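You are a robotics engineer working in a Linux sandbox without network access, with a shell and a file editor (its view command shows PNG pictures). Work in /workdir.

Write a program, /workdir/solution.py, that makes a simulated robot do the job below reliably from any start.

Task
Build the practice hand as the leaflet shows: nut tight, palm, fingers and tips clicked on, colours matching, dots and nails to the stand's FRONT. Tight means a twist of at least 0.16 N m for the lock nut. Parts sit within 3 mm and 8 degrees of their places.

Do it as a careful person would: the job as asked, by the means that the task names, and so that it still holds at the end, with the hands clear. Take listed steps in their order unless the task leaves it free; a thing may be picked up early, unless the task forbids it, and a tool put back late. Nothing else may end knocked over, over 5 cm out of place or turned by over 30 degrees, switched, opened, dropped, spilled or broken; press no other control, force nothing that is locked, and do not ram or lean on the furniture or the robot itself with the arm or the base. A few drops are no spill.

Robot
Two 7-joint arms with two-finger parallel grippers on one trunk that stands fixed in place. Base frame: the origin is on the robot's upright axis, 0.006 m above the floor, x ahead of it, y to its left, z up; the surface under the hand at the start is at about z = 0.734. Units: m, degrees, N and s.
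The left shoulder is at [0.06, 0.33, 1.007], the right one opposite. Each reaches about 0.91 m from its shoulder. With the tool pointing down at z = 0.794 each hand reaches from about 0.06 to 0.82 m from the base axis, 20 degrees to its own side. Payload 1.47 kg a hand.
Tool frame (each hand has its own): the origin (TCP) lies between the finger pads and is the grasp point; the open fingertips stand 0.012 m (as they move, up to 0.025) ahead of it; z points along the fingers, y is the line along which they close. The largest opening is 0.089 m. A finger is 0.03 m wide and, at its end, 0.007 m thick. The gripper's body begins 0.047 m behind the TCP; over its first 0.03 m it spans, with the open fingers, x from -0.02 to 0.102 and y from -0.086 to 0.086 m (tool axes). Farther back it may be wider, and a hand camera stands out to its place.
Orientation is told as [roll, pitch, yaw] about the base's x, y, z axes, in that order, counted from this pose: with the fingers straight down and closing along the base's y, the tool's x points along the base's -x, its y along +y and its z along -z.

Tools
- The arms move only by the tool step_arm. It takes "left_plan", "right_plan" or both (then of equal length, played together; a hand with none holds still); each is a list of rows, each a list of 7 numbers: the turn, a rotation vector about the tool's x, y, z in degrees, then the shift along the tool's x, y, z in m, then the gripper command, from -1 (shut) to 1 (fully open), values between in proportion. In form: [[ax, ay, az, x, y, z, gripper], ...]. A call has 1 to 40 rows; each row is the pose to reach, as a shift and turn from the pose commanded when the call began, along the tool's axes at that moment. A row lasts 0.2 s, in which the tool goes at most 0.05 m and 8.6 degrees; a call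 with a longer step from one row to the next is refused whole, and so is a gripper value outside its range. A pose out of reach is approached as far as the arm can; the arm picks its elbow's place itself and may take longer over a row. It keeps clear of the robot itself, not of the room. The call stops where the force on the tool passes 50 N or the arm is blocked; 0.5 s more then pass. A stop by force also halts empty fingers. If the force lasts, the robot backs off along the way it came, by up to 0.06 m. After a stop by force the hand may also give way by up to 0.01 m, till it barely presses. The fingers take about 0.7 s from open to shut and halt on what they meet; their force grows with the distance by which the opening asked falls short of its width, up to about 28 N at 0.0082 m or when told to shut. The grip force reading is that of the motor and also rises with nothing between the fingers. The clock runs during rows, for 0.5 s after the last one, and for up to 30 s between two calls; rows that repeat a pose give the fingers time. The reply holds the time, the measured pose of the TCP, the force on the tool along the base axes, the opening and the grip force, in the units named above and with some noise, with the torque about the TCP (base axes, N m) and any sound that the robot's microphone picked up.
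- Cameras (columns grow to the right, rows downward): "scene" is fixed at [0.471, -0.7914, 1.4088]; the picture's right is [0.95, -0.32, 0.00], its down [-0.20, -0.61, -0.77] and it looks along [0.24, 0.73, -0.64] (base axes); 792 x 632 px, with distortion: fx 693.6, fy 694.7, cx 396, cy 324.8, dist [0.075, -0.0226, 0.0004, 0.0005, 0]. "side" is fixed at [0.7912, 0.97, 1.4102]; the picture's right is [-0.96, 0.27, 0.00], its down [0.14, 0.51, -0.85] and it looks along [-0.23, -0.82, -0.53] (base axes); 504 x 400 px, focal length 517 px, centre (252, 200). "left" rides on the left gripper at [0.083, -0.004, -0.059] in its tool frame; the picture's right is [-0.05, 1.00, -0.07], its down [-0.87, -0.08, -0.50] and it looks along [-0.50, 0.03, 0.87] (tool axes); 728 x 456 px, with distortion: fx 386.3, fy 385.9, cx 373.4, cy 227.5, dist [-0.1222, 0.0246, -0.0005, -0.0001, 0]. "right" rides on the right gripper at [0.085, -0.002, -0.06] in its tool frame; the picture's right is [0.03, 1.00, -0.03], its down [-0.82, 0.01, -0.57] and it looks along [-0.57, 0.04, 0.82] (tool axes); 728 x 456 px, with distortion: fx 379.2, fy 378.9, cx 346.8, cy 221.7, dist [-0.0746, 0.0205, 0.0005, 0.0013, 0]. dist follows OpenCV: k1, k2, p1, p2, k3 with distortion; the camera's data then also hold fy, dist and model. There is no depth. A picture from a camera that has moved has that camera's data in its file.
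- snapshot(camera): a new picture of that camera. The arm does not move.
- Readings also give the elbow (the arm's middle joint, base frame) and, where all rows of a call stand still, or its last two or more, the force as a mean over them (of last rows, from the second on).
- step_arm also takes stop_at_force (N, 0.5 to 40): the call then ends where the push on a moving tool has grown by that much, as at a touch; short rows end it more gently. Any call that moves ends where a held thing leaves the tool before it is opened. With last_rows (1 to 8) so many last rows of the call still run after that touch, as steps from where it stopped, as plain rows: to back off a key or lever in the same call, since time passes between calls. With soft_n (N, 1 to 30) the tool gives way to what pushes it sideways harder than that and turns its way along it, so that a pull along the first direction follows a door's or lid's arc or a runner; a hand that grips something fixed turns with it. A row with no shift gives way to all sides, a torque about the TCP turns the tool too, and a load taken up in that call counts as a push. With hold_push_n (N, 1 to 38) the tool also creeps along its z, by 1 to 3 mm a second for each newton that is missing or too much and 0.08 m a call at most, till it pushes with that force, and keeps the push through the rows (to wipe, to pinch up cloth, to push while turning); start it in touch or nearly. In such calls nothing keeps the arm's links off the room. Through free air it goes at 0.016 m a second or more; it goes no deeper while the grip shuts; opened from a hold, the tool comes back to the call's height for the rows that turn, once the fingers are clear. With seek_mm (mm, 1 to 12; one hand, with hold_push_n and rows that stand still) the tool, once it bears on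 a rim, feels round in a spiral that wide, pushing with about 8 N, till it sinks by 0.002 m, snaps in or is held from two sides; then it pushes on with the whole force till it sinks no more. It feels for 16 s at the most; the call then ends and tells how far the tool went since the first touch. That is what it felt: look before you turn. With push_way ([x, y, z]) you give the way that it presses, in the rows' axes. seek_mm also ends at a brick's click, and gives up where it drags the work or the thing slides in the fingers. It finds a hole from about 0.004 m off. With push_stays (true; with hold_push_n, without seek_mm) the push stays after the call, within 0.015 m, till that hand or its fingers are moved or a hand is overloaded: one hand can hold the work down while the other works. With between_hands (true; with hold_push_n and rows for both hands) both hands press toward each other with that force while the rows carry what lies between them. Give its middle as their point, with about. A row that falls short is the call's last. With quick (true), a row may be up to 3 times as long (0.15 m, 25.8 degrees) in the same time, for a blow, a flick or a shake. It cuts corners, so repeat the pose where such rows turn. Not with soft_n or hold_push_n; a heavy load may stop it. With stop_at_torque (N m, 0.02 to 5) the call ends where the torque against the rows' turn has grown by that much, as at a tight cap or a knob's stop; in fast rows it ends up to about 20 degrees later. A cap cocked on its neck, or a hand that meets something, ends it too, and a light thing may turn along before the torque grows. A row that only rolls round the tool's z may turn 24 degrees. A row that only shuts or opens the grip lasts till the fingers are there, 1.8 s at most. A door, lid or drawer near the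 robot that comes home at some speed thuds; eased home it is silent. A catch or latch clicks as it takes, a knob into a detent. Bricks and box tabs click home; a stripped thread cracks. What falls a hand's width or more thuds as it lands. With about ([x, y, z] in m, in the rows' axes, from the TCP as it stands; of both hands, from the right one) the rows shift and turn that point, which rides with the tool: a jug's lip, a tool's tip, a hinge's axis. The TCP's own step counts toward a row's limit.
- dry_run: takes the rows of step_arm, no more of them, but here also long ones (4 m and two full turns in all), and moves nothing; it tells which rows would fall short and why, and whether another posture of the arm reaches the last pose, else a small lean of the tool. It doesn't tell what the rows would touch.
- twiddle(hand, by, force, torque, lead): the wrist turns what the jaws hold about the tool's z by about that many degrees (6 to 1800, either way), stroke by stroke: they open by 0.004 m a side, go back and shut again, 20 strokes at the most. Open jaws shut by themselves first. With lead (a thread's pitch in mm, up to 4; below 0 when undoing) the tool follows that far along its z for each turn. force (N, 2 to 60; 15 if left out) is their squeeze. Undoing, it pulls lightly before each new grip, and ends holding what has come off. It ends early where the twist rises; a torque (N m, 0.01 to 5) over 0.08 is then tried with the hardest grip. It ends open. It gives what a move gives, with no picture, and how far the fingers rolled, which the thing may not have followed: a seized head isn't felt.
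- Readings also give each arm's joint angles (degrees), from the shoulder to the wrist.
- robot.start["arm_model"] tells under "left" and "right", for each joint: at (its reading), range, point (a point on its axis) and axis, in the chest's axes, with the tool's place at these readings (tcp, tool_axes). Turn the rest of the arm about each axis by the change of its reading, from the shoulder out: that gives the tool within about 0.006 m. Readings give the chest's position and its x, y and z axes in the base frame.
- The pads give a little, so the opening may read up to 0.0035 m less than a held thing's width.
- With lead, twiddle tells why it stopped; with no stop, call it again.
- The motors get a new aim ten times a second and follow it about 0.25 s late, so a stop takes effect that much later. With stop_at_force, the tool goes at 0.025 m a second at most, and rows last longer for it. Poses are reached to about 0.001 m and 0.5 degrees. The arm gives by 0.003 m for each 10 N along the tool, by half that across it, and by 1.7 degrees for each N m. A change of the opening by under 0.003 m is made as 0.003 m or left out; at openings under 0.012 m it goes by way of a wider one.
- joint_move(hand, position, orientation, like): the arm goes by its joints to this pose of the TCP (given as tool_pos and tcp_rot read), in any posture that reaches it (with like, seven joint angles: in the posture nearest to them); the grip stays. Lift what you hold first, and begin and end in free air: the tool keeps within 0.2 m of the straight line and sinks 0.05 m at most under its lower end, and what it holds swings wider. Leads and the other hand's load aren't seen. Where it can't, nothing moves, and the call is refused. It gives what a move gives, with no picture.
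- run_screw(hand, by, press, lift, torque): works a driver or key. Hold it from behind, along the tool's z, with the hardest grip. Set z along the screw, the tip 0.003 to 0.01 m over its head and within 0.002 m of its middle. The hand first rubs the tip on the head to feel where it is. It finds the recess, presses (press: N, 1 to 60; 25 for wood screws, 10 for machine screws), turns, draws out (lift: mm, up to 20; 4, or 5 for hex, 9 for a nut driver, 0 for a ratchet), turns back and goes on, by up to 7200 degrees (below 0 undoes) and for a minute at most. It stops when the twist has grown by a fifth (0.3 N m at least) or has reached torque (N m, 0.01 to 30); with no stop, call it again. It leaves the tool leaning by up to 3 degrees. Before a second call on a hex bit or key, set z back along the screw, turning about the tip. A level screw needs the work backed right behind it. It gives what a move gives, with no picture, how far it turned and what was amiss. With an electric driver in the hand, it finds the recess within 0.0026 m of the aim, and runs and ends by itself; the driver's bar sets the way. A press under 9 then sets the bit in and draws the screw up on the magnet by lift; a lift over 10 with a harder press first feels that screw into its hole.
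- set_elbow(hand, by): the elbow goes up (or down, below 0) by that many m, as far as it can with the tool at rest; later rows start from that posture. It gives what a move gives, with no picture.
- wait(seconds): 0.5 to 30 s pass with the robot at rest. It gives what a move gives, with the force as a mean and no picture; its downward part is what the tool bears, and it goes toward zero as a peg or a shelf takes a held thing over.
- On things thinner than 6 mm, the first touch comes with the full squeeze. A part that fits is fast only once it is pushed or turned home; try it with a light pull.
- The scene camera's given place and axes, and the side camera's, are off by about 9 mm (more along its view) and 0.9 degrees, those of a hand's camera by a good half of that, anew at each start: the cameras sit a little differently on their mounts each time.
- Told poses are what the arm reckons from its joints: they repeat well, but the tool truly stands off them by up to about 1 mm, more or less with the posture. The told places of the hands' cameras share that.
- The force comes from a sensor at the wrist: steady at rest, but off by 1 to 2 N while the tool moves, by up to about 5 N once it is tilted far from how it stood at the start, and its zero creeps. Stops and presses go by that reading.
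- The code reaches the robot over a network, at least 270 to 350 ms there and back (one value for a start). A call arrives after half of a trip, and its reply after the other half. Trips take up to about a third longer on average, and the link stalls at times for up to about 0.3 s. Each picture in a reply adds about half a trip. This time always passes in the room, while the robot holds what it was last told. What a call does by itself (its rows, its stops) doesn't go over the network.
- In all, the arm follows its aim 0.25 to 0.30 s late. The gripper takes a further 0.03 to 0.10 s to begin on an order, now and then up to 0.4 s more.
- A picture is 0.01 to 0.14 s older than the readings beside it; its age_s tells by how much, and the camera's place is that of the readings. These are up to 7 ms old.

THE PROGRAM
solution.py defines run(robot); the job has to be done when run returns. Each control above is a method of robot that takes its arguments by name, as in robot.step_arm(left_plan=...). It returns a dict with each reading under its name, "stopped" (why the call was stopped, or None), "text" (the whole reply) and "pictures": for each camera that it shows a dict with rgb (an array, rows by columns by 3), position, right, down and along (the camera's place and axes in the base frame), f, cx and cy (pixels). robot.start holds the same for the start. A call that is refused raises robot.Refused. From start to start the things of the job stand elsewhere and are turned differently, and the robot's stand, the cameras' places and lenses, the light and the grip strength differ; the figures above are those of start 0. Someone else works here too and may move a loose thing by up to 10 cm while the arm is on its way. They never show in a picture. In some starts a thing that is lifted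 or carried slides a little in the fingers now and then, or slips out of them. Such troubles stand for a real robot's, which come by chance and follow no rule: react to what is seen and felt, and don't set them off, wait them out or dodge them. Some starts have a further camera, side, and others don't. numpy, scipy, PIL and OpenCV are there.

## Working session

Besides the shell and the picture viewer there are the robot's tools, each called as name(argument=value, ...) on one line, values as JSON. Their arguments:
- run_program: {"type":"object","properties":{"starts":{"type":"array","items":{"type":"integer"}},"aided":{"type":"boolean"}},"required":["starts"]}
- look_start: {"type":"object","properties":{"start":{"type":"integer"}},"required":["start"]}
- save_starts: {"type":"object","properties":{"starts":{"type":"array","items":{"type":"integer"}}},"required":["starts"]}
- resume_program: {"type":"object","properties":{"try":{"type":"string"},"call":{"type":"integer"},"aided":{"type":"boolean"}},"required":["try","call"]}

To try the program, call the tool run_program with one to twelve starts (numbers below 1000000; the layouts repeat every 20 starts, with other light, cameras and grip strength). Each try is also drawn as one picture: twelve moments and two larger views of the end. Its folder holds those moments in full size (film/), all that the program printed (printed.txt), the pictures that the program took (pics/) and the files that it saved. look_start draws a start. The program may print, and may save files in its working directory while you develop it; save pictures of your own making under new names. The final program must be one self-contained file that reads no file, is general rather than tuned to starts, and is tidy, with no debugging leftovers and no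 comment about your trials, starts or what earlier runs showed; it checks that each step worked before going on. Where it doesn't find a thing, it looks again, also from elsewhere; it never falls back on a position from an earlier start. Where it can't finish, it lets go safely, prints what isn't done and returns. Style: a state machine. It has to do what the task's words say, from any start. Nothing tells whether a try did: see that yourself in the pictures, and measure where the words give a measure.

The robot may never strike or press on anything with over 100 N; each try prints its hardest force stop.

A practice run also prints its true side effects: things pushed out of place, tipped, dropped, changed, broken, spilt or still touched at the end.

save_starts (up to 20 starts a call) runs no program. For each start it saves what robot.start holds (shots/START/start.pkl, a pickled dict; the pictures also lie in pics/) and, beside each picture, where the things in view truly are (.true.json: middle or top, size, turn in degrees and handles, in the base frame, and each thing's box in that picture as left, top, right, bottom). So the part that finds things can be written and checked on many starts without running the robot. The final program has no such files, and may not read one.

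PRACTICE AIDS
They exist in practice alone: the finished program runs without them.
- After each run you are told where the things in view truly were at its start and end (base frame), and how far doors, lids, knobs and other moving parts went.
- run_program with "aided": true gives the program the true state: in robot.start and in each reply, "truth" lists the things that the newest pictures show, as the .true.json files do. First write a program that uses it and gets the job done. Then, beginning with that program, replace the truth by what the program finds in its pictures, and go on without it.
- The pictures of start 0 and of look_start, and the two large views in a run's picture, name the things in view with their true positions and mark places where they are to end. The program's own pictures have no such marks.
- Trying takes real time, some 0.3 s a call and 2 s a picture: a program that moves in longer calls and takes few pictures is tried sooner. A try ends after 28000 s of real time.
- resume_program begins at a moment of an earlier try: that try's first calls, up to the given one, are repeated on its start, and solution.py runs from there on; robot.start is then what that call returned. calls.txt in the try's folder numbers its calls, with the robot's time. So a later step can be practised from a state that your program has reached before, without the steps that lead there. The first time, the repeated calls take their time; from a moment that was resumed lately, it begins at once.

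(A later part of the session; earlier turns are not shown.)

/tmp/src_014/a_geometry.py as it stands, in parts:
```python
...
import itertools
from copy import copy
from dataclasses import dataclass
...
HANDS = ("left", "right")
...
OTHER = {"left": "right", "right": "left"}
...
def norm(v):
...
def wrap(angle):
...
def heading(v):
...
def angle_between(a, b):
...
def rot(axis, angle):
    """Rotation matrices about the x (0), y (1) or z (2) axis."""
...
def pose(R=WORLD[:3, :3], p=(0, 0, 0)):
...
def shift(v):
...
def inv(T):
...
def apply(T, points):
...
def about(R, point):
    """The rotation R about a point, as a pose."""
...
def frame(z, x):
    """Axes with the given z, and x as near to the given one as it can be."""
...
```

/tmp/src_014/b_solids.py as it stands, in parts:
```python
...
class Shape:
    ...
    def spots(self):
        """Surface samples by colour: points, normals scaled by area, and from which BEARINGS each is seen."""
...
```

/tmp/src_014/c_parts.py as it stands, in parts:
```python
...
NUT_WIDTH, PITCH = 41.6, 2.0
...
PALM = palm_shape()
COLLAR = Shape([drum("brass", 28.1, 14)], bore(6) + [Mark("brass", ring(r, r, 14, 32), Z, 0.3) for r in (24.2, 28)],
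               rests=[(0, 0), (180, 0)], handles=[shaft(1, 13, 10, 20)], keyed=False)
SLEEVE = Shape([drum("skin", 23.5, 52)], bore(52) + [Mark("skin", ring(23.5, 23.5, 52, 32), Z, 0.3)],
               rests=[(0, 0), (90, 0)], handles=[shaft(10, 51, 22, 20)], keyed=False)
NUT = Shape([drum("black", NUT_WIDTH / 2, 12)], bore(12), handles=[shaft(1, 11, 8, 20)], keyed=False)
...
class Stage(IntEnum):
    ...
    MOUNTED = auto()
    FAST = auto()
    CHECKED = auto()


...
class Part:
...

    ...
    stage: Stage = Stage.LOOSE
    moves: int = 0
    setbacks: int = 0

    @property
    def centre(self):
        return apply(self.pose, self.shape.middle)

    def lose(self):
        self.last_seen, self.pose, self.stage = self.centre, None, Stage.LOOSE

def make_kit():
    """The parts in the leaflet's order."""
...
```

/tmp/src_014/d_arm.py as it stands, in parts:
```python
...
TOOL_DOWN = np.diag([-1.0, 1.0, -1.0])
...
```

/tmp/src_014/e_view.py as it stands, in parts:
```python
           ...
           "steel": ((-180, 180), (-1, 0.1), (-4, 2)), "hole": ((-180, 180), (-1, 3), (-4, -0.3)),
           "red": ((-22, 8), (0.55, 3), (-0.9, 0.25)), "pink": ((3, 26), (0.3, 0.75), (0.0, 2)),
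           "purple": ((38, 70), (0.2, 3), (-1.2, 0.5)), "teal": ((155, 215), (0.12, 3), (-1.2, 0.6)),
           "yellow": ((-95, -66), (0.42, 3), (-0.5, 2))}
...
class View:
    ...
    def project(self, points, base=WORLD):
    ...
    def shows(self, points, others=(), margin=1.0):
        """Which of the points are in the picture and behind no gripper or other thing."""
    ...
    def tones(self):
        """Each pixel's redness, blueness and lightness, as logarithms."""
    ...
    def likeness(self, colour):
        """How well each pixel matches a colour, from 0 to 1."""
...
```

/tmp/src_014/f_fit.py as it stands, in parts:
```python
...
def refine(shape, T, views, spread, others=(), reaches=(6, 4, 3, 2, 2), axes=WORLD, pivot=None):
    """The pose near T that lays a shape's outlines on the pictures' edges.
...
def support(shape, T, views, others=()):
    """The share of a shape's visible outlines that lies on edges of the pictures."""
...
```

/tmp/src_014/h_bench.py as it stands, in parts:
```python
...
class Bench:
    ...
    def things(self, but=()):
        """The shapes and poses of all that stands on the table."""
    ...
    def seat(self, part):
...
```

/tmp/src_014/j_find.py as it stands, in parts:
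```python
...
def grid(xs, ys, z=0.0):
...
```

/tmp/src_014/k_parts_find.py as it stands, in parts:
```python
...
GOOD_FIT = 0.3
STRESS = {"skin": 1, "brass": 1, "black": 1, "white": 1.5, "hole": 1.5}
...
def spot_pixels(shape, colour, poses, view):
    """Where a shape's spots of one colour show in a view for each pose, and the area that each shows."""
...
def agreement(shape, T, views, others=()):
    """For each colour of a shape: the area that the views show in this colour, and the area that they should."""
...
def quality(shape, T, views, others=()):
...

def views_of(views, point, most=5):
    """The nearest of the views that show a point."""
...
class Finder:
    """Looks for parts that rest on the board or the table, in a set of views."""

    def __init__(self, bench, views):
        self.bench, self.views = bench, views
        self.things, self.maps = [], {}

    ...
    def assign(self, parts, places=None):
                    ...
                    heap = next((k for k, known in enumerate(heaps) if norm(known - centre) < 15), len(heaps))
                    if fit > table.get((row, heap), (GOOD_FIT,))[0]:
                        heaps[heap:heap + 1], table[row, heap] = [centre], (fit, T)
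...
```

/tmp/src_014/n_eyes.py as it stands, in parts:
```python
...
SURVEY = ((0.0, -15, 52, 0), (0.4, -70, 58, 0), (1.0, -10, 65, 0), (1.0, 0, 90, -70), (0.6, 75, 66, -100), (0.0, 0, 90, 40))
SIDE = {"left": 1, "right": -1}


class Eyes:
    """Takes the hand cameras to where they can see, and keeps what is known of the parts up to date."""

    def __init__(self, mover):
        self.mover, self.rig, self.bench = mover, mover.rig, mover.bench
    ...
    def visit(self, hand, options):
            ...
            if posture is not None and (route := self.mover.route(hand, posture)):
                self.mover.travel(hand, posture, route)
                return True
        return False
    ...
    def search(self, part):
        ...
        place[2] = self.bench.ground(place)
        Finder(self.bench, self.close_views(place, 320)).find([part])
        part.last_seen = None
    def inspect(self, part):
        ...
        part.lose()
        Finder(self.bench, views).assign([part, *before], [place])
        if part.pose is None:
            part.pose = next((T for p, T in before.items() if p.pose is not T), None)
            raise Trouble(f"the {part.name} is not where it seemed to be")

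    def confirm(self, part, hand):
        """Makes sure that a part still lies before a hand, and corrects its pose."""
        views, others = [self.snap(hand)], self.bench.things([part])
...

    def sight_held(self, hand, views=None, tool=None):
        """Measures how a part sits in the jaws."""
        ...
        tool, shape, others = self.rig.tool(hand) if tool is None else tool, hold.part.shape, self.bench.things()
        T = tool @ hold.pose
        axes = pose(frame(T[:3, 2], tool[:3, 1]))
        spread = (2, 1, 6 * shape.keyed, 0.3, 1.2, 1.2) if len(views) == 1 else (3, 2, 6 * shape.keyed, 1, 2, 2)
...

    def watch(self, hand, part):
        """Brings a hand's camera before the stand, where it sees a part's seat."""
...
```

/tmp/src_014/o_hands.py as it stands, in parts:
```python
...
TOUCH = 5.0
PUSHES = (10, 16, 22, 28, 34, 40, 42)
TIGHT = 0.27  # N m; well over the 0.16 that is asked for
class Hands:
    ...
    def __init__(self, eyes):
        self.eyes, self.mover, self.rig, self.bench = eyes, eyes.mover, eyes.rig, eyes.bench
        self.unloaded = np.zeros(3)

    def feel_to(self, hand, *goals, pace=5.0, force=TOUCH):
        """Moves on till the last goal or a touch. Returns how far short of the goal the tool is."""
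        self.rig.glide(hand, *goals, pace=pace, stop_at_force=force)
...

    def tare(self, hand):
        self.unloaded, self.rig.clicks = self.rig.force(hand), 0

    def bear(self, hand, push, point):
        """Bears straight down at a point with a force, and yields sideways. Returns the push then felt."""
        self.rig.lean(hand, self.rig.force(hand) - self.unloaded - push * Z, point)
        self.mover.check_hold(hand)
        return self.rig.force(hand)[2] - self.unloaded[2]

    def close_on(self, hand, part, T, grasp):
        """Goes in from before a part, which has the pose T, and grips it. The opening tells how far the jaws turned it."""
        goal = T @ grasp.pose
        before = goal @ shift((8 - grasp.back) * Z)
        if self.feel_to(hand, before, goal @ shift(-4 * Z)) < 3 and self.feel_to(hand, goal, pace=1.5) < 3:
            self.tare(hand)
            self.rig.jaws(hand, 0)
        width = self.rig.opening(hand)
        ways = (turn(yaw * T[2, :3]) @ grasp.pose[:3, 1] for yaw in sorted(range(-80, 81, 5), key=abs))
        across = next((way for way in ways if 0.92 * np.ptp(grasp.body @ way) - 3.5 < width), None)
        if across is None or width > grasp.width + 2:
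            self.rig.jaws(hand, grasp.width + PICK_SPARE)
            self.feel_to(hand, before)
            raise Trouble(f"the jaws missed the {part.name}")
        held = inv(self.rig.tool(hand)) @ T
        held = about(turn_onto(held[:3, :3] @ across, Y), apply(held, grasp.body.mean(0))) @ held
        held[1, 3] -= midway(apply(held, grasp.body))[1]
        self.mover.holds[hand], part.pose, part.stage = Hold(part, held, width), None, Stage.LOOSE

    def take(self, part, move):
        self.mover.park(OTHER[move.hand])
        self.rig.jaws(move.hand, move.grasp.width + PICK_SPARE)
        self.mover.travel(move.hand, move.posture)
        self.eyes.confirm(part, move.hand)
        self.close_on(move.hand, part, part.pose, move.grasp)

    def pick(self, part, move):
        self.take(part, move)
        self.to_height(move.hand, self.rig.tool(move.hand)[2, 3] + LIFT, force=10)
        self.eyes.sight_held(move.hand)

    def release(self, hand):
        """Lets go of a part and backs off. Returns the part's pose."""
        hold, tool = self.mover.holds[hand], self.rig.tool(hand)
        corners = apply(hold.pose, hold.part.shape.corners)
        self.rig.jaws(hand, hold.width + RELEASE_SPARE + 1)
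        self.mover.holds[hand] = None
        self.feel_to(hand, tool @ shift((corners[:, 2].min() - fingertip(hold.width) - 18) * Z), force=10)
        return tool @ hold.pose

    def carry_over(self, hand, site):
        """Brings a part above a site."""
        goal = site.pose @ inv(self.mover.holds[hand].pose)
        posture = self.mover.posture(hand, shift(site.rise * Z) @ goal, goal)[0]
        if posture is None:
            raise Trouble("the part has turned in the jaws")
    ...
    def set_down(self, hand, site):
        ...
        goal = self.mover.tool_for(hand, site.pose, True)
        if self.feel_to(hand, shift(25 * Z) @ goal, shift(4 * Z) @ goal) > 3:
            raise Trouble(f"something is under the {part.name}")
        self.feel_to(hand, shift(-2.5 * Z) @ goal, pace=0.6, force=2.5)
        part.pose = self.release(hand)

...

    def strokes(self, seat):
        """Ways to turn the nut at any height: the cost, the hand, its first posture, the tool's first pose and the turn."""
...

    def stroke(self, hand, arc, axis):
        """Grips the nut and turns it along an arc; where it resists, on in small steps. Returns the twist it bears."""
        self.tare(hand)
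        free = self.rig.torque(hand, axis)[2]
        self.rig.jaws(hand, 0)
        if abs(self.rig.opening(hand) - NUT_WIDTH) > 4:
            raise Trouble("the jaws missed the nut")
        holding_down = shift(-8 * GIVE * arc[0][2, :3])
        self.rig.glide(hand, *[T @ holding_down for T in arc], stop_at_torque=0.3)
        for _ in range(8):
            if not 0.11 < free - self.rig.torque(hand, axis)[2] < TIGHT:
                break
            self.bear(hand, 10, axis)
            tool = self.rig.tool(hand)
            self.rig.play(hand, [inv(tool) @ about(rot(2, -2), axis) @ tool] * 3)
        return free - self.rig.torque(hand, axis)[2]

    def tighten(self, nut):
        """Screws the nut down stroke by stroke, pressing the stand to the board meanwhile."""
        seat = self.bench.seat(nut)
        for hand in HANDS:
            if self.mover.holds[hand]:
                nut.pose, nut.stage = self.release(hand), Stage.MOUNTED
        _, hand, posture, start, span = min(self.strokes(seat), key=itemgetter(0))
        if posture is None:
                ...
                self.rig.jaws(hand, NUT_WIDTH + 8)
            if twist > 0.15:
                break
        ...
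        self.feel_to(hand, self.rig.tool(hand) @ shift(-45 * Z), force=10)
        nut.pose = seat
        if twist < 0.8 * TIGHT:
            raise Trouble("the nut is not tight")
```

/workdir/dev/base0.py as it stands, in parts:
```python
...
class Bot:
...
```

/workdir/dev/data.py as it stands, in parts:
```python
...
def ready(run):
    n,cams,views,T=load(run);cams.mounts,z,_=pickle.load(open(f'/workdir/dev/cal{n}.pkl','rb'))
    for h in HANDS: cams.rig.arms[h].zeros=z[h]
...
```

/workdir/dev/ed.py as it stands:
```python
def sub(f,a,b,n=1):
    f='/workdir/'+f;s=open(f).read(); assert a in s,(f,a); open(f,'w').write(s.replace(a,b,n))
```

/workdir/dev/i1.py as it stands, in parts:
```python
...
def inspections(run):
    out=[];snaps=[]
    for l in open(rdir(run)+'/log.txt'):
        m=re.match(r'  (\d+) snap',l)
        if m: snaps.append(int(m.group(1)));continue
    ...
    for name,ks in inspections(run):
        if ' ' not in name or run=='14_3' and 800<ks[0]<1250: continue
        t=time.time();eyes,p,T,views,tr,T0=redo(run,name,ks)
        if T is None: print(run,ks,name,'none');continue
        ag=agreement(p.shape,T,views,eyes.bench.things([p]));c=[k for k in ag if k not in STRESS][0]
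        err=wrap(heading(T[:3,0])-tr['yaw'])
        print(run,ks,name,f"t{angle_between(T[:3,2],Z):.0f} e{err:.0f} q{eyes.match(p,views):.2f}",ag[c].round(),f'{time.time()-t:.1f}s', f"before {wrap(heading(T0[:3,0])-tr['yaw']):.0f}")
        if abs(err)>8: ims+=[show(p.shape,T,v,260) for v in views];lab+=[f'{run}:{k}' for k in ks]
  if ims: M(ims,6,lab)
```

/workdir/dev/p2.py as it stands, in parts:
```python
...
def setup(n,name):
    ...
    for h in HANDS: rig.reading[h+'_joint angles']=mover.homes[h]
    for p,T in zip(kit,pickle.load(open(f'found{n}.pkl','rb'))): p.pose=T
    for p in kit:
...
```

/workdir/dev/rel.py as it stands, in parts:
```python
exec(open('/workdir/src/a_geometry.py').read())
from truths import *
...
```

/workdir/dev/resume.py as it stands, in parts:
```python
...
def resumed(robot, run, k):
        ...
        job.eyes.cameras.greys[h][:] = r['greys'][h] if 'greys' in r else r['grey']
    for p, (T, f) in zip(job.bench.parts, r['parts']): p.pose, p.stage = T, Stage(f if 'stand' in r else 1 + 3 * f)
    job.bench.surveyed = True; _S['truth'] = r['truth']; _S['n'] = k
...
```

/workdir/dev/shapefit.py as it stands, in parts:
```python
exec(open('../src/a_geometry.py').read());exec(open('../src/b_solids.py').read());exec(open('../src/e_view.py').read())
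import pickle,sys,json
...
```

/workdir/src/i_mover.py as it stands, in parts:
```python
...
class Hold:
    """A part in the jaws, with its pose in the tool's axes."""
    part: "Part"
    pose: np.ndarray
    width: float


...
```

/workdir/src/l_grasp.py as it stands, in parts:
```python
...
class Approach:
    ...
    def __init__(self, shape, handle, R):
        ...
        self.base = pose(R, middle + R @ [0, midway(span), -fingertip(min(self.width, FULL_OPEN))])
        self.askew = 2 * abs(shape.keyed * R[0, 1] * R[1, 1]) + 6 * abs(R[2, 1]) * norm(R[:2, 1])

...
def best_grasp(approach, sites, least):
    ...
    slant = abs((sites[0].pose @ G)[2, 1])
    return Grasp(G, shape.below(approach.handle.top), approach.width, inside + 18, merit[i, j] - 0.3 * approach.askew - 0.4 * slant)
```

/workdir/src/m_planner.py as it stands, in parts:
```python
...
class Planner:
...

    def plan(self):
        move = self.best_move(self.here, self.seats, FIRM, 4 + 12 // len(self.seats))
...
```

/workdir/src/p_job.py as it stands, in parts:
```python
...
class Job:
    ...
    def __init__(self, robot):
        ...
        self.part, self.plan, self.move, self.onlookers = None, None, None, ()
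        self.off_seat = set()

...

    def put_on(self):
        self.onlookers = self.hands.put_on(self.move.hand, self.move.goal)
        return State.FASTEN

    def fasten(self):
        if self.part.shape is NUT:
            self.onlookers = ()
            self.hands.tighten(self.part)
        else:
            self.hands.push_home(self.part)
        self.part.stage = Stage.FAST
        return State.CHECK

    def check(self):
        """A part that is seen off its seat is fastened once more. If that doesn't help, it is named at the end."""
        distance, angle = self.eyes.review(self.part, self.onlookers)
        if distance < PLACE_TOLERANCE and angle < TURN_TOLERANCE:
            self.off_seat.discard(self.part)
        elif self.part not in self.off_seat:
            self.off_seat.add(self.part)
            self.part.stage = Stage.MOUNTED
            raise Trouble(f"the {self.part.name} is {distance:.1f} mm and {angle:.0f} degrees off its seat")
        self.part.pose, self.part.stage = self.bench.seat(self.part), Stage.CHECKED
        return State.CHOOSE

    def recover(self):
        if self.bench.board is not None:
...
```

```bash
cd /workdir/dev && cat > /tmp/edit2.py <<'EOF'
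import sys; sys.path.insert(0,'/workdir/dev')
from ed import sub
def between(f,a,b,new):
    f='/workdir/'+f;s=open(f).read();i=s.index(a);j=s.index(b,i) if b else len(s);open(f,'w').write(s[:i]+new+s[j:])
sub('src/l_grasp.py','0.3 * approach.askew','approach.askew')
sub('src/l_grasp.py','self.askew = 2 * abs(shape.keyed * R[0, 1] * R[1, 1]) + 6 * abs','self.askew = 0.6 * abs(shape.keyed * R[0, 1] * R[1, 1]) + 0.7 * abs')
# ---- hands
sub('src/o_hands.py','PUSHES = (10, 16, 22, 28, 34, 40, 42)','PUSHES = (6, 11, 16, 21, 26, 31, 36, 40, 42, 42)')
between('src/o_hands.py','        self.unloaded = np.zeros(3)','\n    def feel_to','        self.unloaded, self.axes = np.zeros(3), TOOL_DOWN\n')
between('src/o_hands.py','    def tare(self','    def close_on','''    def tare(self, hand):
        self.unloaded, self.axes, self.rig.clicks = self.rig.force(hand), self.rig.tool(hand)[:3, :3], 0

    def load(self, hand):
        return self.rig.force(hand) - self.unloaded

    def bear(self, hand, push, part):
        """Bears down on a part's seat with a force, a little toward the rod so that the stand doesn't rock."""
        inward = (self.bench.stand - self.bench.seat(part))[:3, 3] * [1, 1, 0] / 450
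        self.rig.lean(hand, self.load(hand) + push * (inward - Z), self.axes)
        self.mover.check_hold(hand)

''')
between('src/o_hands.py','        if self.feel_to(hand, shift(25 * Z) @ goal','        part.pose = self.release(hand)','''        if self.feel_to(hand, shift(25 * Z) @ goal, shift(4 * Z) @ goal) < 3:
            self.feel_to(hand, shift(-2.5 * Z) @ goal, pace=0.6, force=2.5)
''')
between('src/o_hands.py','        self.tare(hand)\n        for _ in range(3):','    def strokes','''        self.tare(hand)
        for push in PUSHES[:6 if part.shape.keyed else 3]:
            if self.load(hand)[2] < 3:
                self.to_height(hand, goal[2, 3] - 2, pace=0.6 if part.shape.keyed else 1.2, force=4)
            self.bear(hand, push, part)
            height = self.rig.tool(hand)[2, 3] - goal[2, 3]
            if height < part.proud:
                return True
            if height > part.travel - 0.8:
                break
        self.bear(hand, 0, part)
        self.to_height(hand, goal[2, 3] + part.travel + 2.5, pace=1.5, force=15)
        return False

    def push(self, hand, part):
        """Pushes on a part harder and harder, till it clicks or the hand slides past it. Tells whether it clicked."""
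        lowest = self.rig.tool(hand)[2, 3] - part.proud
        for push in PUSHES if part.shape.keyed else ():
            if self.rig.clicks or self.rig.tool(hand)[2, 3] < lowest:
                break
            if push > self.load(hand)[2] + 2:
                self.bear(hand, push, part)
        if self.load(hand)[2] > 8:
            self.bear(hand, 3, part)
        return self.rig.clicks > 0

    def push_home(self, hand):
        """Pushes the part in a hand down on its seat, and lets go of it."""
        part = self.mover.holds[hand].part
        part.clicked = self.push(hand, part)
        part.pose, part.stage = self.bench.seat(part), Stage.MOUNTED
        self.release(hand)

    def press(self, part):
        """Presses a part home from above with the sides of the jaws, which can't slip as a grip can."""
        corners = part.shape.corners
        crown = apply(part.pose, corners[corners[:, 2] > part.shape.height - 0.5].mean(0))
        R = self.bench.stand[:3, :3] @ frame(downward(90, 3), Z)
        touch = pose(R, crown + R @ [16, 0, -12])
        postures = {hand: self.mover.posture(hand, shift(35 * Z) @ touch, touch) for hand in HANDS}
        hand = min(HANDS, key=lambda hand: postures[hand][1])
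        if postures[hand][0] is None:
            raise Trouble(f"the top of the {part.name} is out of reach")
        self.mover.park(OTHER[hand])
        self.rig.jaws(hand, 17 if part.shape is PALM else 0)
        self.mover.travel(hand, postures[hand][0])
        if self.feel_to(hand, shift(5 * Z) @ touch) > 3:
            raise Trouble(f"something is over the {part.name}")
        self.tare(hand)
        self.feel_to(hand, shift(-4 * Z) @ touch, pace=0.6, force=4)
        part.clicked |= self.push(hand, part)
        self.rig.glide(hand, shift(35 * Z) @ touch)

''')
between('src/o_hands.py','    def stroke(self','    def tighten','''    def stroke(self, hand, arc, axis):
        """Grips the nut and turns it along an arc. Where it resists, the hand bears down so that the stand stays put,
        and turns on in small steps. Returns the twist that the nut then bears."""
        free = self.rig.torque(hand, axis)[2]
        self.rig.jaws(hand, 0)
        if abs(self.rig.opening(hand) - NUT_WIDTH) > 4:
            raise Trouble("the jaws missed the nut")
        stopped = self.rig.glide(hand, *arc, stop_at_torque=0.3)["stopped"]
        if stopped or self.rig.torque(hand, axis)[2] - free > 0.12:
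            self.rig.lean(hand, -8 * Z, self.rig.tool(hand)[:3, :3])
            for _ in range(10):
                missing = TIGHT + free - self.rig.torque(hand, axis)[2]
                if missing <= 0:
                    break
                tool = self.rig.tool(hand)
                self.rig.play(hand, [inv(tool) @ about(rot(2, -0.4 - 3 * missing), axis) @ tool] * 3)
        return self.rig.torque(hand, axis)[2] - free

''')
sub('src/o_hands.py','"""Screws the nut down stroke by stroke, pressing the stand to the board meanwhile."""','"""Screws the nut down stroke by stroke, till it is tight."""')
sub('src/o_hands.py','''        seat = self.bench.seat(nut)
        for hand in HANDS:
            if self.mover.holds[hand]:
                nut.pose, nut.stage = self.release(hand), Stage.MOUNTED
''','''        seat = self.bench.seat(nut)
''')
sub('src/o_hands.py','if twist > 0.15:','if twist >= TIGHT:')
sub('src/o_hands.py','''        nut.pose = seat
        if twist < 0.8 * TIGHT:
            raise Trouble("the nut is not tight")
''','''        nut.pose, nut.fast = seat, twist >= TIGHT
''')
sub('src/o_hands.py','''        part.clicked = self.push(hand, part)
        part.pose, part.stage = self.bench.seat(part), Stage.MOUNTED
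        self.release(hand)
''','''        part.fast = self.push(hand, part)
        part.pose, part.stage = self.release(hand), Stage.MOUNTED
''')
sub('src/o_hands.py','part.clicked |=','part.fast |=')
EOF
python /tmp/edit2.py; grep -n "Stage\.\|on_its_seat" ../src/*.py | cut -c1-170
```

```text
../src/c_parts.py:112:    stage: Stage = Stage.LOOSE
../src/c_parts.py:121:        self.last_seen, self.pose, self.stage = self.centre, None, Stage.LOOSE
../src/h_bench.py:26:        return [(p.shape, p.pose) for p in self.parts if p.pose is not None and p.stage is Stage.LOOSE]
../src/h_bench.py:35:        return joined([(STAND, WORLD)] + [(p.shape, inv(self.stand) @ p.pose) for p in self.parts if p.stage is Stage.CHECKED])
../src/h_bench.py:39:            if part.stage >= Stage.MOUNTED:
../src/h_bench.py:48:        return max([self.stand[2, 3] + ROD_TOP] + [p.pose[2, 3] + p.shape.height for p in self.parts if p.stage >= Stage.MOUNTED])
../src/m_planner.py:191:    def on_its_seat(self):
../src/n_eyes.py:67:        loose = [part for part in self.bench.parts if part.stage is Stage.LOOSE]
../src/n_eyes.py:100:                part.pose, part.stage = T, Stage.MOUNTED
../src/n_eyes.py:110:        before = {p: p.pose for p in self.bench.parts if p is not part and part.parent and p.parent and p.stage is Stage.LOOSE}
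../src/o_hands.py:54:        self.mover.holds[hand], part.pose, part.stage = Hold(part, held, width), None, Stage.LOOSE
../src/o_hands.py:178:        part.pose, part.stage = self.release(hand), Stage.MOUNTED
../src/p_job.py:44:        self.part = next((part for part in self.bench.parts if part.stage < Stage.CHECKED), None)
../src/p_job.py:61:        if part.stage is Stage.LOOSE:
../src/p_job.py:65:        return State.FASTEN if part.stage is Stage.MOUNTED else State.CHECK
../src/p_job.py:94:        self.part.stage = Stage.FAST
../src/p_job.py:104:            self.part.stage = Stage.MOUNTED
../src/p_job.py:106:        self.part.pose, self.part.stage = self.bench.seat(self.part), Stage.CHECKED
../src/p_job.py:121:        left = [part.name for part in self.bench.parts if part.stage < Stage.CHECKED or part in self.off_seat]
```

```bash
cd /workdir/dev && cat >> ed.py <<'EOF'
def between(f,a,b,new):
    f='/workdir/'+f;s=open(f).read();i=s.index(a);j=s.index(b,i) if b else len(s);open(f,'w').write(s[:i]+new+s[j:])
EOF
cat > /tmp/edit3.py <<'EOF'
import sys; sys.path.insert(0,'/workdir/dev')
from ed import *
sub('src/c_parts.py','    FAST = auto()\n','')
sub('src/c_parts.py','''    moves: int = 0
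''','''    fast: bool = False
    moves: int = 0
    fastenings: int = 0
''')
sub('src/o_hands.py','''        part.fast = self.push(hand, part)
        part.pose, part.stage = self.release(hand), Stage.MOUNTED
''','''        part.fast = self.push(hand, part) or part.shape in (COLLAR, SLEEVE)
        part.pose, part.stage = self.mover.held_pose(hand) if part.shape is NUT else self.bench.seat(part), Stage.MOUNTED
        self.release(hand)
''')
between('src/m_planner.py','    def on_its_seat','    def plan(self)','')
between('src/p_job.py','    def put_on(self):','    def recover','''    def put_on(self):
        self.onlookers = self.hands.put_on(self.move.hand, self.move.goal)
        self.hands.push_home(self.move.hand)
        return State.FASTEN if self.part.shape is NUT else State.CHECK

    def fasten(self):
        self.onlookers = ()
        if self.part.shape is NUT:
            self.hands.tighten(self.part)
        elif self.part.shape.keyed:
            self.hands.press(self.part)
        self.part.fastenings += 1
        return State.CHECK

    def check(self):
        """A part that is not fast, or is seen off its seat, is fastened again. If that doesn't help, it is named at the end."""
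        part = self.part
        distance, angle = self.eyes.review(part, self.onlookers)
        if part.fast and distance < PLACE_TOLERANCE and angle < TURN_TOLERANCE:
            self.done.add(part)
        elif part.fastenings < 2:
            return State.FASTEN
        part.pose, part.stage = self.bench.seat(part), Stage.CHECKED
        return State.CHOOSE

''')
sub('src/p_job.py','self.off_seat = set()','self.done = set()')
sub('src/p_job.py','if part.stage < Stage.CHECKED or part in self.off_seat]','if part not in self.done]')
# ---- finder
sub('src/k_parts_find.py','''def views_of(views''','''def set_roll(shape, T, views, others=()):
    """A finger's pose with its turn about its own axis set right, by its outlines and by where its dot shows or doesn't."""
    def merit(T):
        seen, due = agreement(shape, T, views, others)[shape.marks[0].colour]
        return support(shape, T, views, others) + 0.25 * (2 * seen - due) / (due + 15)
    return max((refine(shape, T @ pose(rot(2, roll)), views, (1, 1, 12, 1, 1, 1), others, (4, 3, 2, 2), T)
                for roll in range(0, 360, 20)), key=merit)


def views_of(views''')
sub('src/k_parts_find.py','''    def __init__(self, bench, views):
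        self.bench, self.views = bench, views
''','''    def __init__(self, bench, views, least=GOOD_FIT):
        self.bench, self.views, self.least = bench, views, least
''')
sub('src/k_parts_find.py','table.get((row, heap), (GOOD_FIT,))[0]','table.get((row, heap), (self.least,))[0]')
sub('src/c_parts.py','''    def lose(self):''','''    @property
    def is_finger(self):
        return self.parent is not None and self.parent.shape is PALM

    def lose(self):''')
# ---- eyes
between('src/n_eyes.py','''                self.mover.travel(hand, posture, route)
''','        return False','''                with suppress(Refusal):
                    self.mover.travel(hand, posture, route)
                    return True
''')
sub('src/a_geometry.py','from copy import copy','from contextlib import suppress\nfrom copy import copy')
sub('src/n_eyes.py','''SIDE = {"left": 1, "right": -1}
''','''SIDE = {"left": 1, "right": -1}


def close_fit(part):
    """How well a part has to match from close by; less is asked after setbacks."""
    return GOOD_FIT + max(0.16 - 0.02 * part.setbacks, 0)
''')
sub('src/n_eyes.py','Finder(self.bench, self.close_views(place, 320)).find','Finder(self.bench, self.close_views(place, 320), close_fit(part)).find')
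sub('src/n_eyes.py','Finder(self.bench, views).assign(','Finder(self.bench, views, close_fit(part)).assign(')
sub('src/n_eyes.py','''is not where it seemed to be")
''','''is not where it seemed to be")
        if part.is_finger:
            part.pose = set_roll(part.shape, part.pose, views, self.bench.things([part]))
''')
EOF
python /tmp/edit3.py; sed -i "s/if ' ' not in name or run=='14_3'/if run=='14_3'/; s/c=\[k for k in ag if k not in STRESS\]\[0\]/c=([k for k in ag if k not in STRESS]+list(ag))[0]/; s/if abs(err)>8:/if abs(err)>6 and p.shape.keyed:/" i1.py; timeout 500 python i1.py 14_3 14_4 14_5 14_14 | grep -v tip
```

```text
14_3 [80, 86] collar t9 e134 q0.78 [16317. 16707.] 0.3s before 133Traceback (most recent call last):
  File "/workdir/dev/i1.py", line 24, in <module>
    t=time.time();eyes,p,T,views,tr,T0=redo(run,name,ks)
                                       ~~~~^^^^^^^^^^^^^
  File "/workdir/dev/i1.py", line 14, in redo
    eyes,K,TR=state(run,ks[-1]);views=[getview(run,k) for k in ks];p=K[name];T0=p.pose
              ~~~~~^^^^^^^^^^^^
  File "/workdir/dev/rp.py", line 18, in state
    for p,(T,f) in zip(kit,r['parts']): p.pose,p.stage=T,Stage(f if 'stand' in r else 1+3*f)
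                                                         ~~~~~^^^^^^^^^^^^^^^^^^^^^^^^^^^^^^
    return cls.__new__(cls, value)
           ~~~~~~~~~~~^^^^^^^^^^^^
    raise ve_exc
ValueError: 4 is not a valid Stage
```

```bash
cd /workdir/dev && sed -i "s/Stage(f if 'stand' in r else 1+3\*f)/Stage(min(3,f if 'stand' in r else 1+3*f))/" rp.py && sed -i "s/Stage(f if 'stand' in r else 1 + 3 \* f)/Stage(min(f, 3))/" resume.py && timeout 500 python i1.py 14_3 14_4 14_5 14_14 | grep -v tip
```

```text
14_3 [80, 86] collar t9 e134 q0.78 [16317. 16707.] 0.3s before 133
14_3 [133, 139] sleeve t0 e11 q0.90 [13027. 13027.] 0.3s before 10
14_3 [183, 189] nut t1 e-132 q0.91 [8743. 8743.] 0.2s before -129
14_3 [313, 318] palm t0 e-0 q0.75 [43. 44.] 1.0s before -0
14_3 [340, 345] palm t0 e0 q0.83 [41. 41.] 0.7s before 0
14_3 [397, 403] thumb finger t90 e-0 q0.78 [0. 0.] 1.6s before -24
14_3 [427, 433] thumb finger t90 e-1 q0.88 [0. 0.] 1.6s before -1
14_3 [458, 464] thumb finger t0 e-3 q0.81 [41. 41.] 1.5s before -1
14_3 [482, 488] thumb finger t0 e-2 q0.78 [39. 39.] 1.5s before 76
14_3 [536, 542] index finger t0 e1 q0.81 [58. 58.] 1.5s before 176
14_3 [590, 595] middle finger t0 e3 q0.84 [0. 0.] 1.4s before -35
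14_3 [634, 640] middle finger t0 e-1 q0.86 [59. 59.] 1.4s before 1
14_3 [687, 693] ring finger t0 e1 q0.79 [58. 58.] 1.2s before -169
14_3 [738, 744] little finger t0 e-2 q0.75 [68. 68.] 1.1s before 179
14_4 [77, 83] collar t0 e-91 q0.80 [12471. 13157.] 0.3s before -89
14_4 [130, 136] sleeve t0 e136 q0.78 [13921. 14067.] 0.4s before 137
14_4 [189, 195] nut t1 e-101 q0.85 [7042. 7209.] 0.1s before -96
14_4 [353, 359] palm t96 e0 q0.49 [0. 0.] 0.4s before 0
14_4 [470, 476] thumb finger t89 e0 q0.80 [0. 0.] 1.6s before -157
14_4 [505, 511] thumb finger t1 e-1 q0.76 [0. 0.] 1.5s before -75
14_4 [559, 565] thumb finger t0 e-0 q0.80 [65. 65.] 1.5s before 0
14_4 [623, 628] index finger t0 e3 q0.83 [36. 36.] 1.5s before 1
14_4 [683, 689] middle finger t90 e0 q0.83 [0. 0.] 1.6s before 0
14_4 [718, 724] middle finger t0 e1 q0.83 [0. 0.] 1.4s before -5
14_4 [821, 827] ring finger t0 e-0 q0.83 [51. 51.] 1.2s before -10
14_4 [874, 881] little finger t0 e-0 q0.83 [37. 37.] 1.1s before 5
14_5 [77, 83] collar t11 e75 q0.80 [15296. 15571.] 0.3s before 74
14_5 [130, 136] sleeve t0 e114 q0.88 [12954. 12956.] 0.5s before 116
14_5 [184, 191] nut t1 e-111 q0.85 [8180. 8205.] 0.2s before -110
14_5 [305, 310] palm t0 e0 q0.73 [43. 44.] 0.6s before 0
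14_5 [639, 646] thumb finger t89 e-0 q0.78 [0. 0.] 1.5s before -32
14_5 [674, 680] thumb finger t2 e35 q0.72 [0. 0.] 1.5s before 2
14_5 [699, 705] thumb finger t2 e69 q0.67 [0. 0.] 1.4s before 79
14_14 [77, 83] collar t0 e-135 q0.76 [13921. 15265.] 0.3s before -133
14_14 [136, 142] sleeve t0 e-10 q0.83 [11173. 11200.] 0.3s before -12
14_14 [196, 202] nut t1 e58 q0.87 [8256. 8444.] 0.2s before 59
14_14 [550, 555] palm t0 e-0 q0.76 [39. 39.] 0.5s before -0
14_14 [762, 768] thumb finger t89 e-0 q0.75 [0. 0.] 1.5s before 0
14_14 [799, 805] thumb finger t0 e-1 q0.77 [51. 51.] 1.4s before -0
14_14 [853, 859] index finger t0 e-1 q0.77 [60. 60.] 1.5s before -68
14_14 [909, 915] middle finger t90 e0 q0.84 [0. 0.] 1.6s before 0
14_14 [941, 947] middle finger t0 e-1 q0.84 [33. 33.] 1.4s before -3
14_14 [996, 1002] ring finger t0 e3 q0.80 [39. 39.] 1.4s before 177
14_14 [1054, 1060] little finger t0 e-1 q0.75 [58. 58.] 1.2s before 150
```

View /workdir/v/m.png

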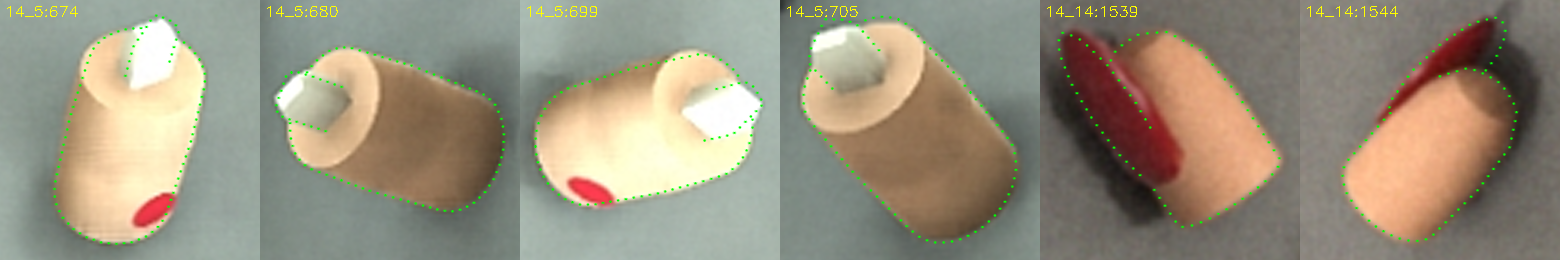

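```bash
cd /workdir/dev && cat > col2.py <<'EOF'
from rp import *
import collections
D=collections.defaultdict(list)
def add(sh,T,v,tag):
    for c,(P,N,seen) in sh.spots.items():
        if c in STRESS: continue
        (px,),(ar,)=spot_pixels(sh,c,T[None],v);ok=v.shows(apply(T,P))&(ar>0.35*norm(N))
        if ok.sum()>3:
            u,w=px[ok].round().astype(int).T;t=np.median(v.tones[w,u],0)
            D[c].append((heading(t[:2]),norm(t[:2]),t[2],float(np.mean(v.likeness(c)[w,u])),tag,len(sh.marks)))
for run in RUNS:
    n,cams,views,T=balanced(run)[:4]
    for p,P in zip(make_kit(),pickle.load(open(f'found{n}.pkl','rb'))):
        if P is None or not p.parent: continue
        t=T.get(NAMES[p.name])
        if t is None or abs(wrap(heading(P[:3,0])-t['yaw']))>12 or norm(apply(P,p.shape.middle)-np.array(t['centre'])*1e3)>4: continue
        for v in views_of(views,P[:3,3]): add(p.shape,P,v,n)
pickle.dump(dict(D),open('/tmp/col.pkl','wb'))
import matplotlib;matplotlib.use('Agg');import matplotlib.pyplot as plt
f,a=plt.subplots(1,2,figsize=(15,6))
for c,r in D.items():
    r=np.array(r);h=r[:,0]%360 if c=='teal' else r[:,0]
    for k,m in ((1,'o'),(2,'x')):
        s=r[:,5]==k;a[0].scatter(h[s],r[s,1],c={'pink':'hotpink','yellow':'gold'}.get(c,c),marker=m,s=14)
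        if c in('red','pink'):a[1].scatter(r[s,2],r[s,1],c={'pink':'hotpink'}.get(c,c),marker=m,s=14)
a[0].grid();a[1].grid();plt.tight_layout();plt.savefig('/workdir/v/m.png',dpi=80)
EOF
timeout 500 python col2.py 2>&1 | tail -3
```

```text
    import matplotlib;matplotlib.use('Agg');import matplotlib.pyplot as plt
    ^^^^^^^^^^^^^^^^^
ModuleNotFoundError: No module named 'matplotlib'
```

View /workdir/v/m.png

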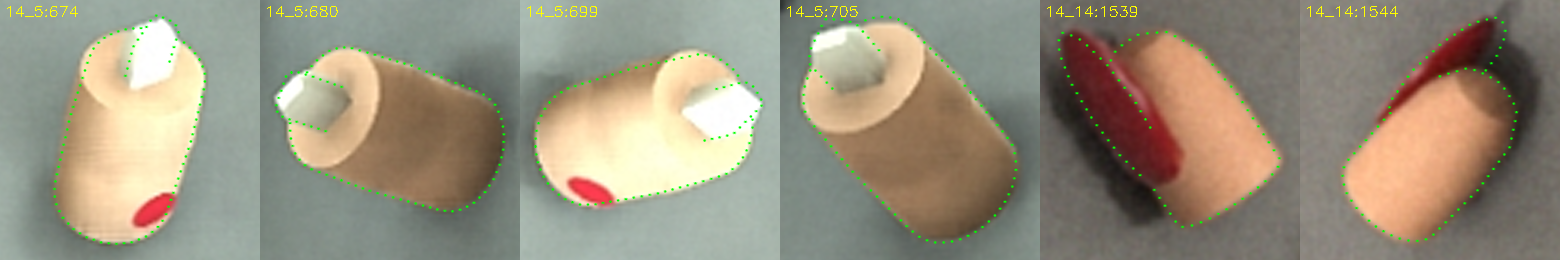

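```bash
cd /workdir/dev && cat > /tmp/pl.py <<'EOF'
import pickle,numpy as np,cv2
D=pickle.load(open('/tmp/col.pkl','rb'));im=np.full((520,1400,3),255,np.uint8)
C=dict(red=(0,0,220),pink=(200,100,255),purple=(160,0,120),teal=(150,150,0),yellow=(0,190,230))
for s in np.arange(0,2.1,.25): cv2.line(im,(0,int(500-240*s)),(1400,int(500-240*s)),(220,)*3);cv2.putText(im,str(s),(0,int(500-240*s)),0,.4,0)
for h in range(-100,240,20): cv2.line(im,(int(310+2.6*h),0),(int(310+2.6*h),500),(220,)*3);cv2.putText(im,str(h),(int(300+2.6*h),515),0,.4,0)
for l in np.arange(-1,1.1,.25): cv2.line(im,(int(1170+220*l),0),(int(1170+220*l),500),(220,)*3);cv2.putText(im,str(l),(int(1155+220*l),515),0,.4,0)
for c,r in D.items():
    r=np.array(r);print(c,len(r),np.percentile(r[:,2],[0,5,50,95,100]).round(2),(r[:,3]<.5).mean().round(2))
    for h,s,l,k,n,m in r:
        if c=='teal':h%=360
        for x in [310+2.6*h]+[1170+220*l]*(c in('red','pink')): cv2.drawMarker(im,(int(x),int(500-240*s)),C[c],cv2.MARKER_TILTED_CROSS if m==2 else cv2.MARKER_DIAMOND,7)
cv2.imwrite('/workdir/v/m.png',im)
EOF
python /tmp/pl.py; python - <<'EOF'
from rp import *
v=getview('14_5',674);e,K,T=state('14_5',674);p=v.project(K['thumb finger'].centre).astype(int);t=v.tones[p[1]-50:p[1]+50,p[0]-50:p[0]+50].reshape(-1,3);t=t[norm(t[:,:2])>.9];t=np.median(t,0);print(heading(t),norm(t[:2]),t[2])
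EOF
```

```text
yellow 25 [0.05 0.09 0.44 0.62 0.64] 0.04
red 65 [-0.29 -0.16  0.09  0.32  0.41] 0.31
pink 65 [-0.15  0.14  0.34  0.48  0.55] 0.12
purple 62 [-0.46 -0.26 -0.01  0.36  0.54] 0.21
teal 56 [-0.58 -0.33 -0.03  0.36  0.54] 0.21
8.773429 1.3181434 0.37444142
```

View /workdir/v/m.png

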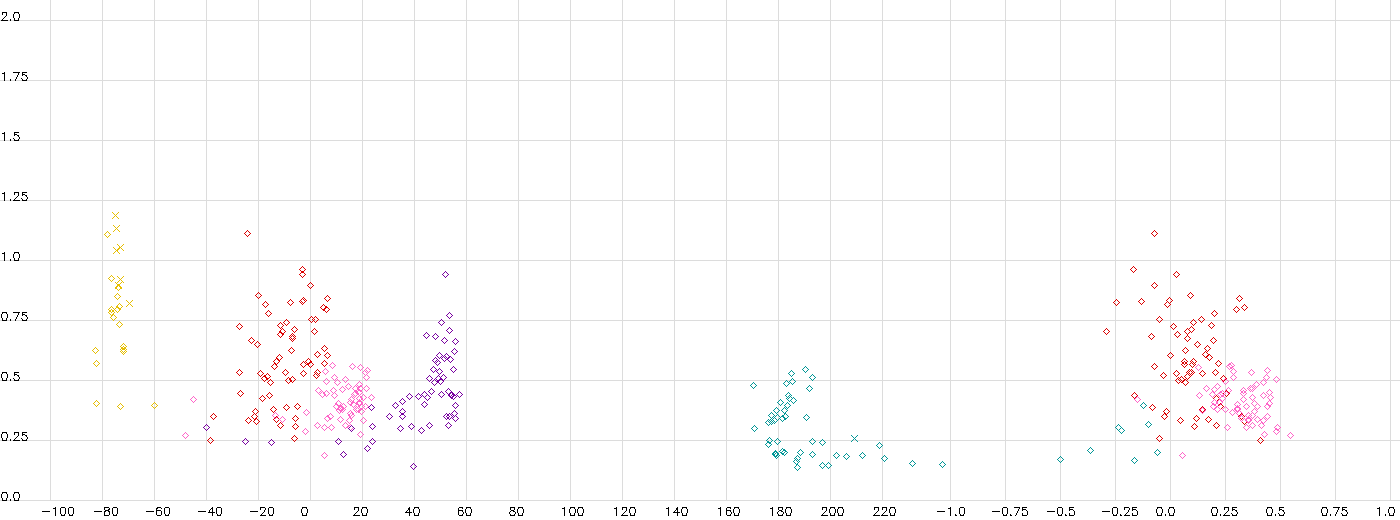

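```bash
cd /workdir/dev && cat > /tmp/edit4.py <<'EOF'
import sys; sys.path.insert(0,'/workdir/dev')
from ed import *
sub('src/e_view.py','"red": ((-22, 8), (0.55, 3), (-0.9, 0.25))','"red": ((-22, 10), (0.55, 3), (-0.9, 0.6))')
sub('src/e_view.py','(0.2, 3), (-1.2, 0.5))','(0.2, 3), (-1.2, 0.7))')
sub('src/e_view.py','(0.12, 3), (-1.2, 0.6))','(0.12, 3), (-1.2, 0.7))')
sub('src/n_eyes.py','''    """How well a part has to match from close by; less is asked after setbacks."""
    return GOOD_FIT + max(0.16 - 0.02 * part.setbacks, 0)''','''    """How well a part has to match from close by: a small one better, but less so after setbacks."""
    return GOOD_FIT + bool(part.parent) * max(0.16 - 0.02 * part.setbacks, 0)''')
sub('src/i_mover.py','''    """A part in the jaws, with its pose in the tool's axes."""
    part: "Part"
    pose: np.ndarray
    width: float
''','''    """A part in the jaws, with its pose in the tool's axes: as last seen, and as it was gripped or last slid."""
    part: "Part"
    pose: np.ndarray
    width: float

    def __post_init__(self):
        self.gripped = self.pose
''')
between('src/n_eyes.py','        T = tool @ hold.pose\n        axes','    def watch','''        T = tool @ hold.gripped
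        axes = pose(frame(T[:3, 2], tool[:3, 1]))
        loose = np.array((2, 1, 6 * shape.keyed, 0.3, 1.2, 1.2) if len(views) == 1 else (3, 2, 6 * shape.keyed, 1, 2, 2))
        firm = loose * (0.2, 0.2, 0.15, 0.5, 0.5, 0.5) if hold.part.is_tip else loose
        fits = [refine(shape, T, views, firm, others, (7, 5, 3, 2), axes),
                refine(shape, tool @ hold.pose, views, loose, others, (20, 14, 9, 5, 3, 2), axes)]
        if shape is PALM:
            fits += [refine(shape, T @ pose(rot(2, roll)), views, loose, others, (7, 5, 3, 2), axes) for roll in (-20, 20)]
        elif hold.part.is_finger and len(views) > 1:
            fits.append(set_roll(shape, fits[0], views, others))
        merits = np.array([quality(shape, fit, views, others) for fit in fits])
        merits[1:] *= 0.75 if hold.part.is_tip else 0.9
        hold.pose = inv(tool) @ fits[merits.argmax()]
        if merits.argmax():
            hold.gripped = hold.pose
        return merits.max()

''')
sub('src/c_parts.py','''    def lose(self):''','''    @property
    def is_tip(self):
        return self.parent is not None and self.parent.is_finger

    def lose(self):''')
EOF
python /tmp/edit4.py; cat > h1.py <<'EOF'
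# replay in-hand sightings
from s1 import *
import re
def episodes(run):
    out=[];snaps=[];cur=None
    for l in open(rdir(run)+'/log.txt'):
        m=re.match(r'  (\d+) snap',l)
        if m: snaps.append(int(m.group(1)));continue
        if l.startswith('pick '): cur=[l[5:].strip(),[]];out.append(cur)
        if l.startswith('sight_held') and cur: cur[1].append(snaps)
        if not l.startswith(('  ','track')): snaps=[]
    return out
for run in sys.argv[2:]:
  for name,eps in episodes(run):
    if sys.argv[1] not in name or len(eps)<3: continue
    H=None;s=''
    for ks in eps[:6]:
        eyes,K,TR=state(run,ks[-1]);views=[getview(run,k) for k in ks];h=views[0].hand;hold=eyes.mover.holds[h]
        if hold is None: break
        if H is not None: hold.pose,hold.gripped=H.pose,H.gripped
        g=hold.gripped
        if len(ks)==1: eyes.sight_held(h,views)
        else:
            it=iter(views);eyes.snap=lambda h:next(it);eyes.aim([v.hand for v in views])
        H=hold;T=eyes.mover.held_pose(h);t=TR[name]
        s+=f" | {len(ks)}{'*' if g is not hold.gripped else ''} t{angle_between(T[:3,2],Z):.1f}/{t['tilt']} y{wrap(heading(T[:3,0])-t['yaw']):.0f} {hold.pose[:3,3].round(1)}"
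    print(run,eps[0][0],name,s.replace('  ',' '))
EOF
timeout 500 python h1.py tip 14_3 14_4 14_14; timeout 100 python i1.py 14_5 | grep finger
```

```text
14_3 1294 thumb tip  | 1 t0.6/1 y0 [-20.5  0.4 26.2] | 1 t1.1/1 y1 [-20.6  0.6 26.3] | 2 t1.3/1 y1 [-20.9  0.9 26.5] | 2 t5.2/5 y1 [-20.6  0.3 26.2] | 2 t10.4/10 y2 [-20.7  0.2 26.2] | 1 t6.2/6 y1 [-20.3  0.4 26.5]
14_3 1359 thumb tip  | 1 t0.8/3 y4 [-17.  0.4 29.8] | 1 t0.8/2 y3 [-16.9  0.5 29.7] | 2 t2.5/2 y4 [-17.1  0.1 29.5] | 2* t0.3/0 y1 [-17.  -0.3 29.5] | 2* t0.9/1 y3 [-17.1 -0.6 29.8] | 2 t1.0/1 y4 [-17.  -0.9 29.6]
14_3 1518 thumb tip  | 1 t0.8/3 y4 [-17.2  0.4 29.1] | 1 t1.1/2 y4 [-17.1  0.5 29.1] | 2* t2.4/1 y4 [-17.3 -0.4 29.4] | 2 t1.7/1 y5 [-17.2 -0.5 29.3] | 2 t1.1/2 y5 [-17.1 -0.5 29.4] | 2 t2.0/2 y6 [-17.1 -0.4 29.3]
14_4 983 thumb tip  | 1 t0.3/4 y0 [-16.4  0.4 26.9] | 1 t2.0/2 y-0 [-16.4  0.5 26.9] | 2 t2.0/1 y-0 [-15.6  0.4 24.7] | 2 t2.3/1 y0 [-15.8  0.5 24.9] | 2 t1.5/2 y0 [-15.6  0.5 24.8] | 2 t1.4/2 y0 [-15.8  0.5 24.9]
14_4 1141 thumb tip  | 1 t0.6/4 y-0 [-17.8  0.4 26.7] | 1 t1.8/6 y-0 [-18.4  0.5 26.1] | 2 t1.3/4 y1 [-18.7  0.6 26.3] | 2 t5.5/2 y0 [-17.7  0.4 25.5] | 2 t4.3/2 y-0 [-17.9  0.3 25.5] | 2 t3.8/1 y-1 [-17.8  0.3 25.3]
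14_4 1299 thumb tip  | 1 t0.7/11 y-2 [-18.  0.8 30.7] | 1 t0.8/10 y-2 [-17.9  0.8 30.7] | 2* t8.2/8 y5 [-18.  -0.8 27.7] | 2 t5.3/2 y5 [-18.4 -1.  28.8] | 2 t6.0/0 y4 [-18.3 -1.1 28.8] | 2 t6.6/0 y5 [-18.  -1.1 29. ]
14_4 1458 thumb tip  | 1 t0.8/6 y-1 [-16.2  0.4 27.4] | 1 t2.0/4 y0 [-16.1  0.5 27.4] | 2 t2.9/3 y-0 [-15.4  0.7 26.7] | 2 t3.5/1 y-1 [-15.2  0.6 26.6] | 2 t4.8/1 y-0 [-15.3  0.6 26.6] | 2 t4.2/1 y-0 [-15.5  0.6 26.8]
14_14 1209 thumb tip  | 1 t0.5/1 y-0 [-14.  -0.7 30.1] | 1 t1.3/1 y-1 [-14.3 -0.7 29.9] | 2 t1.1/1 y-1 [-13.7 -0.5 29.6] | 2 t1.6/1 y-1 [-13.8 -0.5 29.7] | 2 t1.7/0 y-1 [-13.8 -0.6 29.6] | 2 t1.9/1 y-1 [-14.  -0.6 29.7]
14_14 1366 thumb tip  | 1 t0.6/1 y2 [-19.7  0.4 26.3] | 1 t0.2/0 y2 [-19.7  0.4 26.4] | 2* t3.7/1 y1 [-20.3 -0.4 25. ] | 2 t0.5/3 y2 [-20.  -0.3 24.6] | 2 t4.2/7 y2 [-19.8 -0.3 25.4] | 2 t7.2/8 y7 [-20.3 -0.1 24.9]
14_14 1556 thumb tip  | 1 t96.2/96 y41 [-17.7  0.5 20.9] | 1 t0.8/2 y-6 [-17.7  0.4 20.9] | 2 t1.2/1 y-6 [-17.9  0.4 20.8] | 2 t2.2/1 y-6 [-18.  0.5 20.8] | 2 t2.8/2 y-7 [-17.9  0.5 20.8]
14_5 [639, 646] thumb finger t89 e-0 q0.78 [0. 0.] 1.5s before -32
14_5 [674, 680] thumb finger t0 e1 q0.81 [46. 47.] 1.5s before 2
14_5 [699, 705] thumb finger t0 e2 q0.78 [41. 42.] 1.5s before 79
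```

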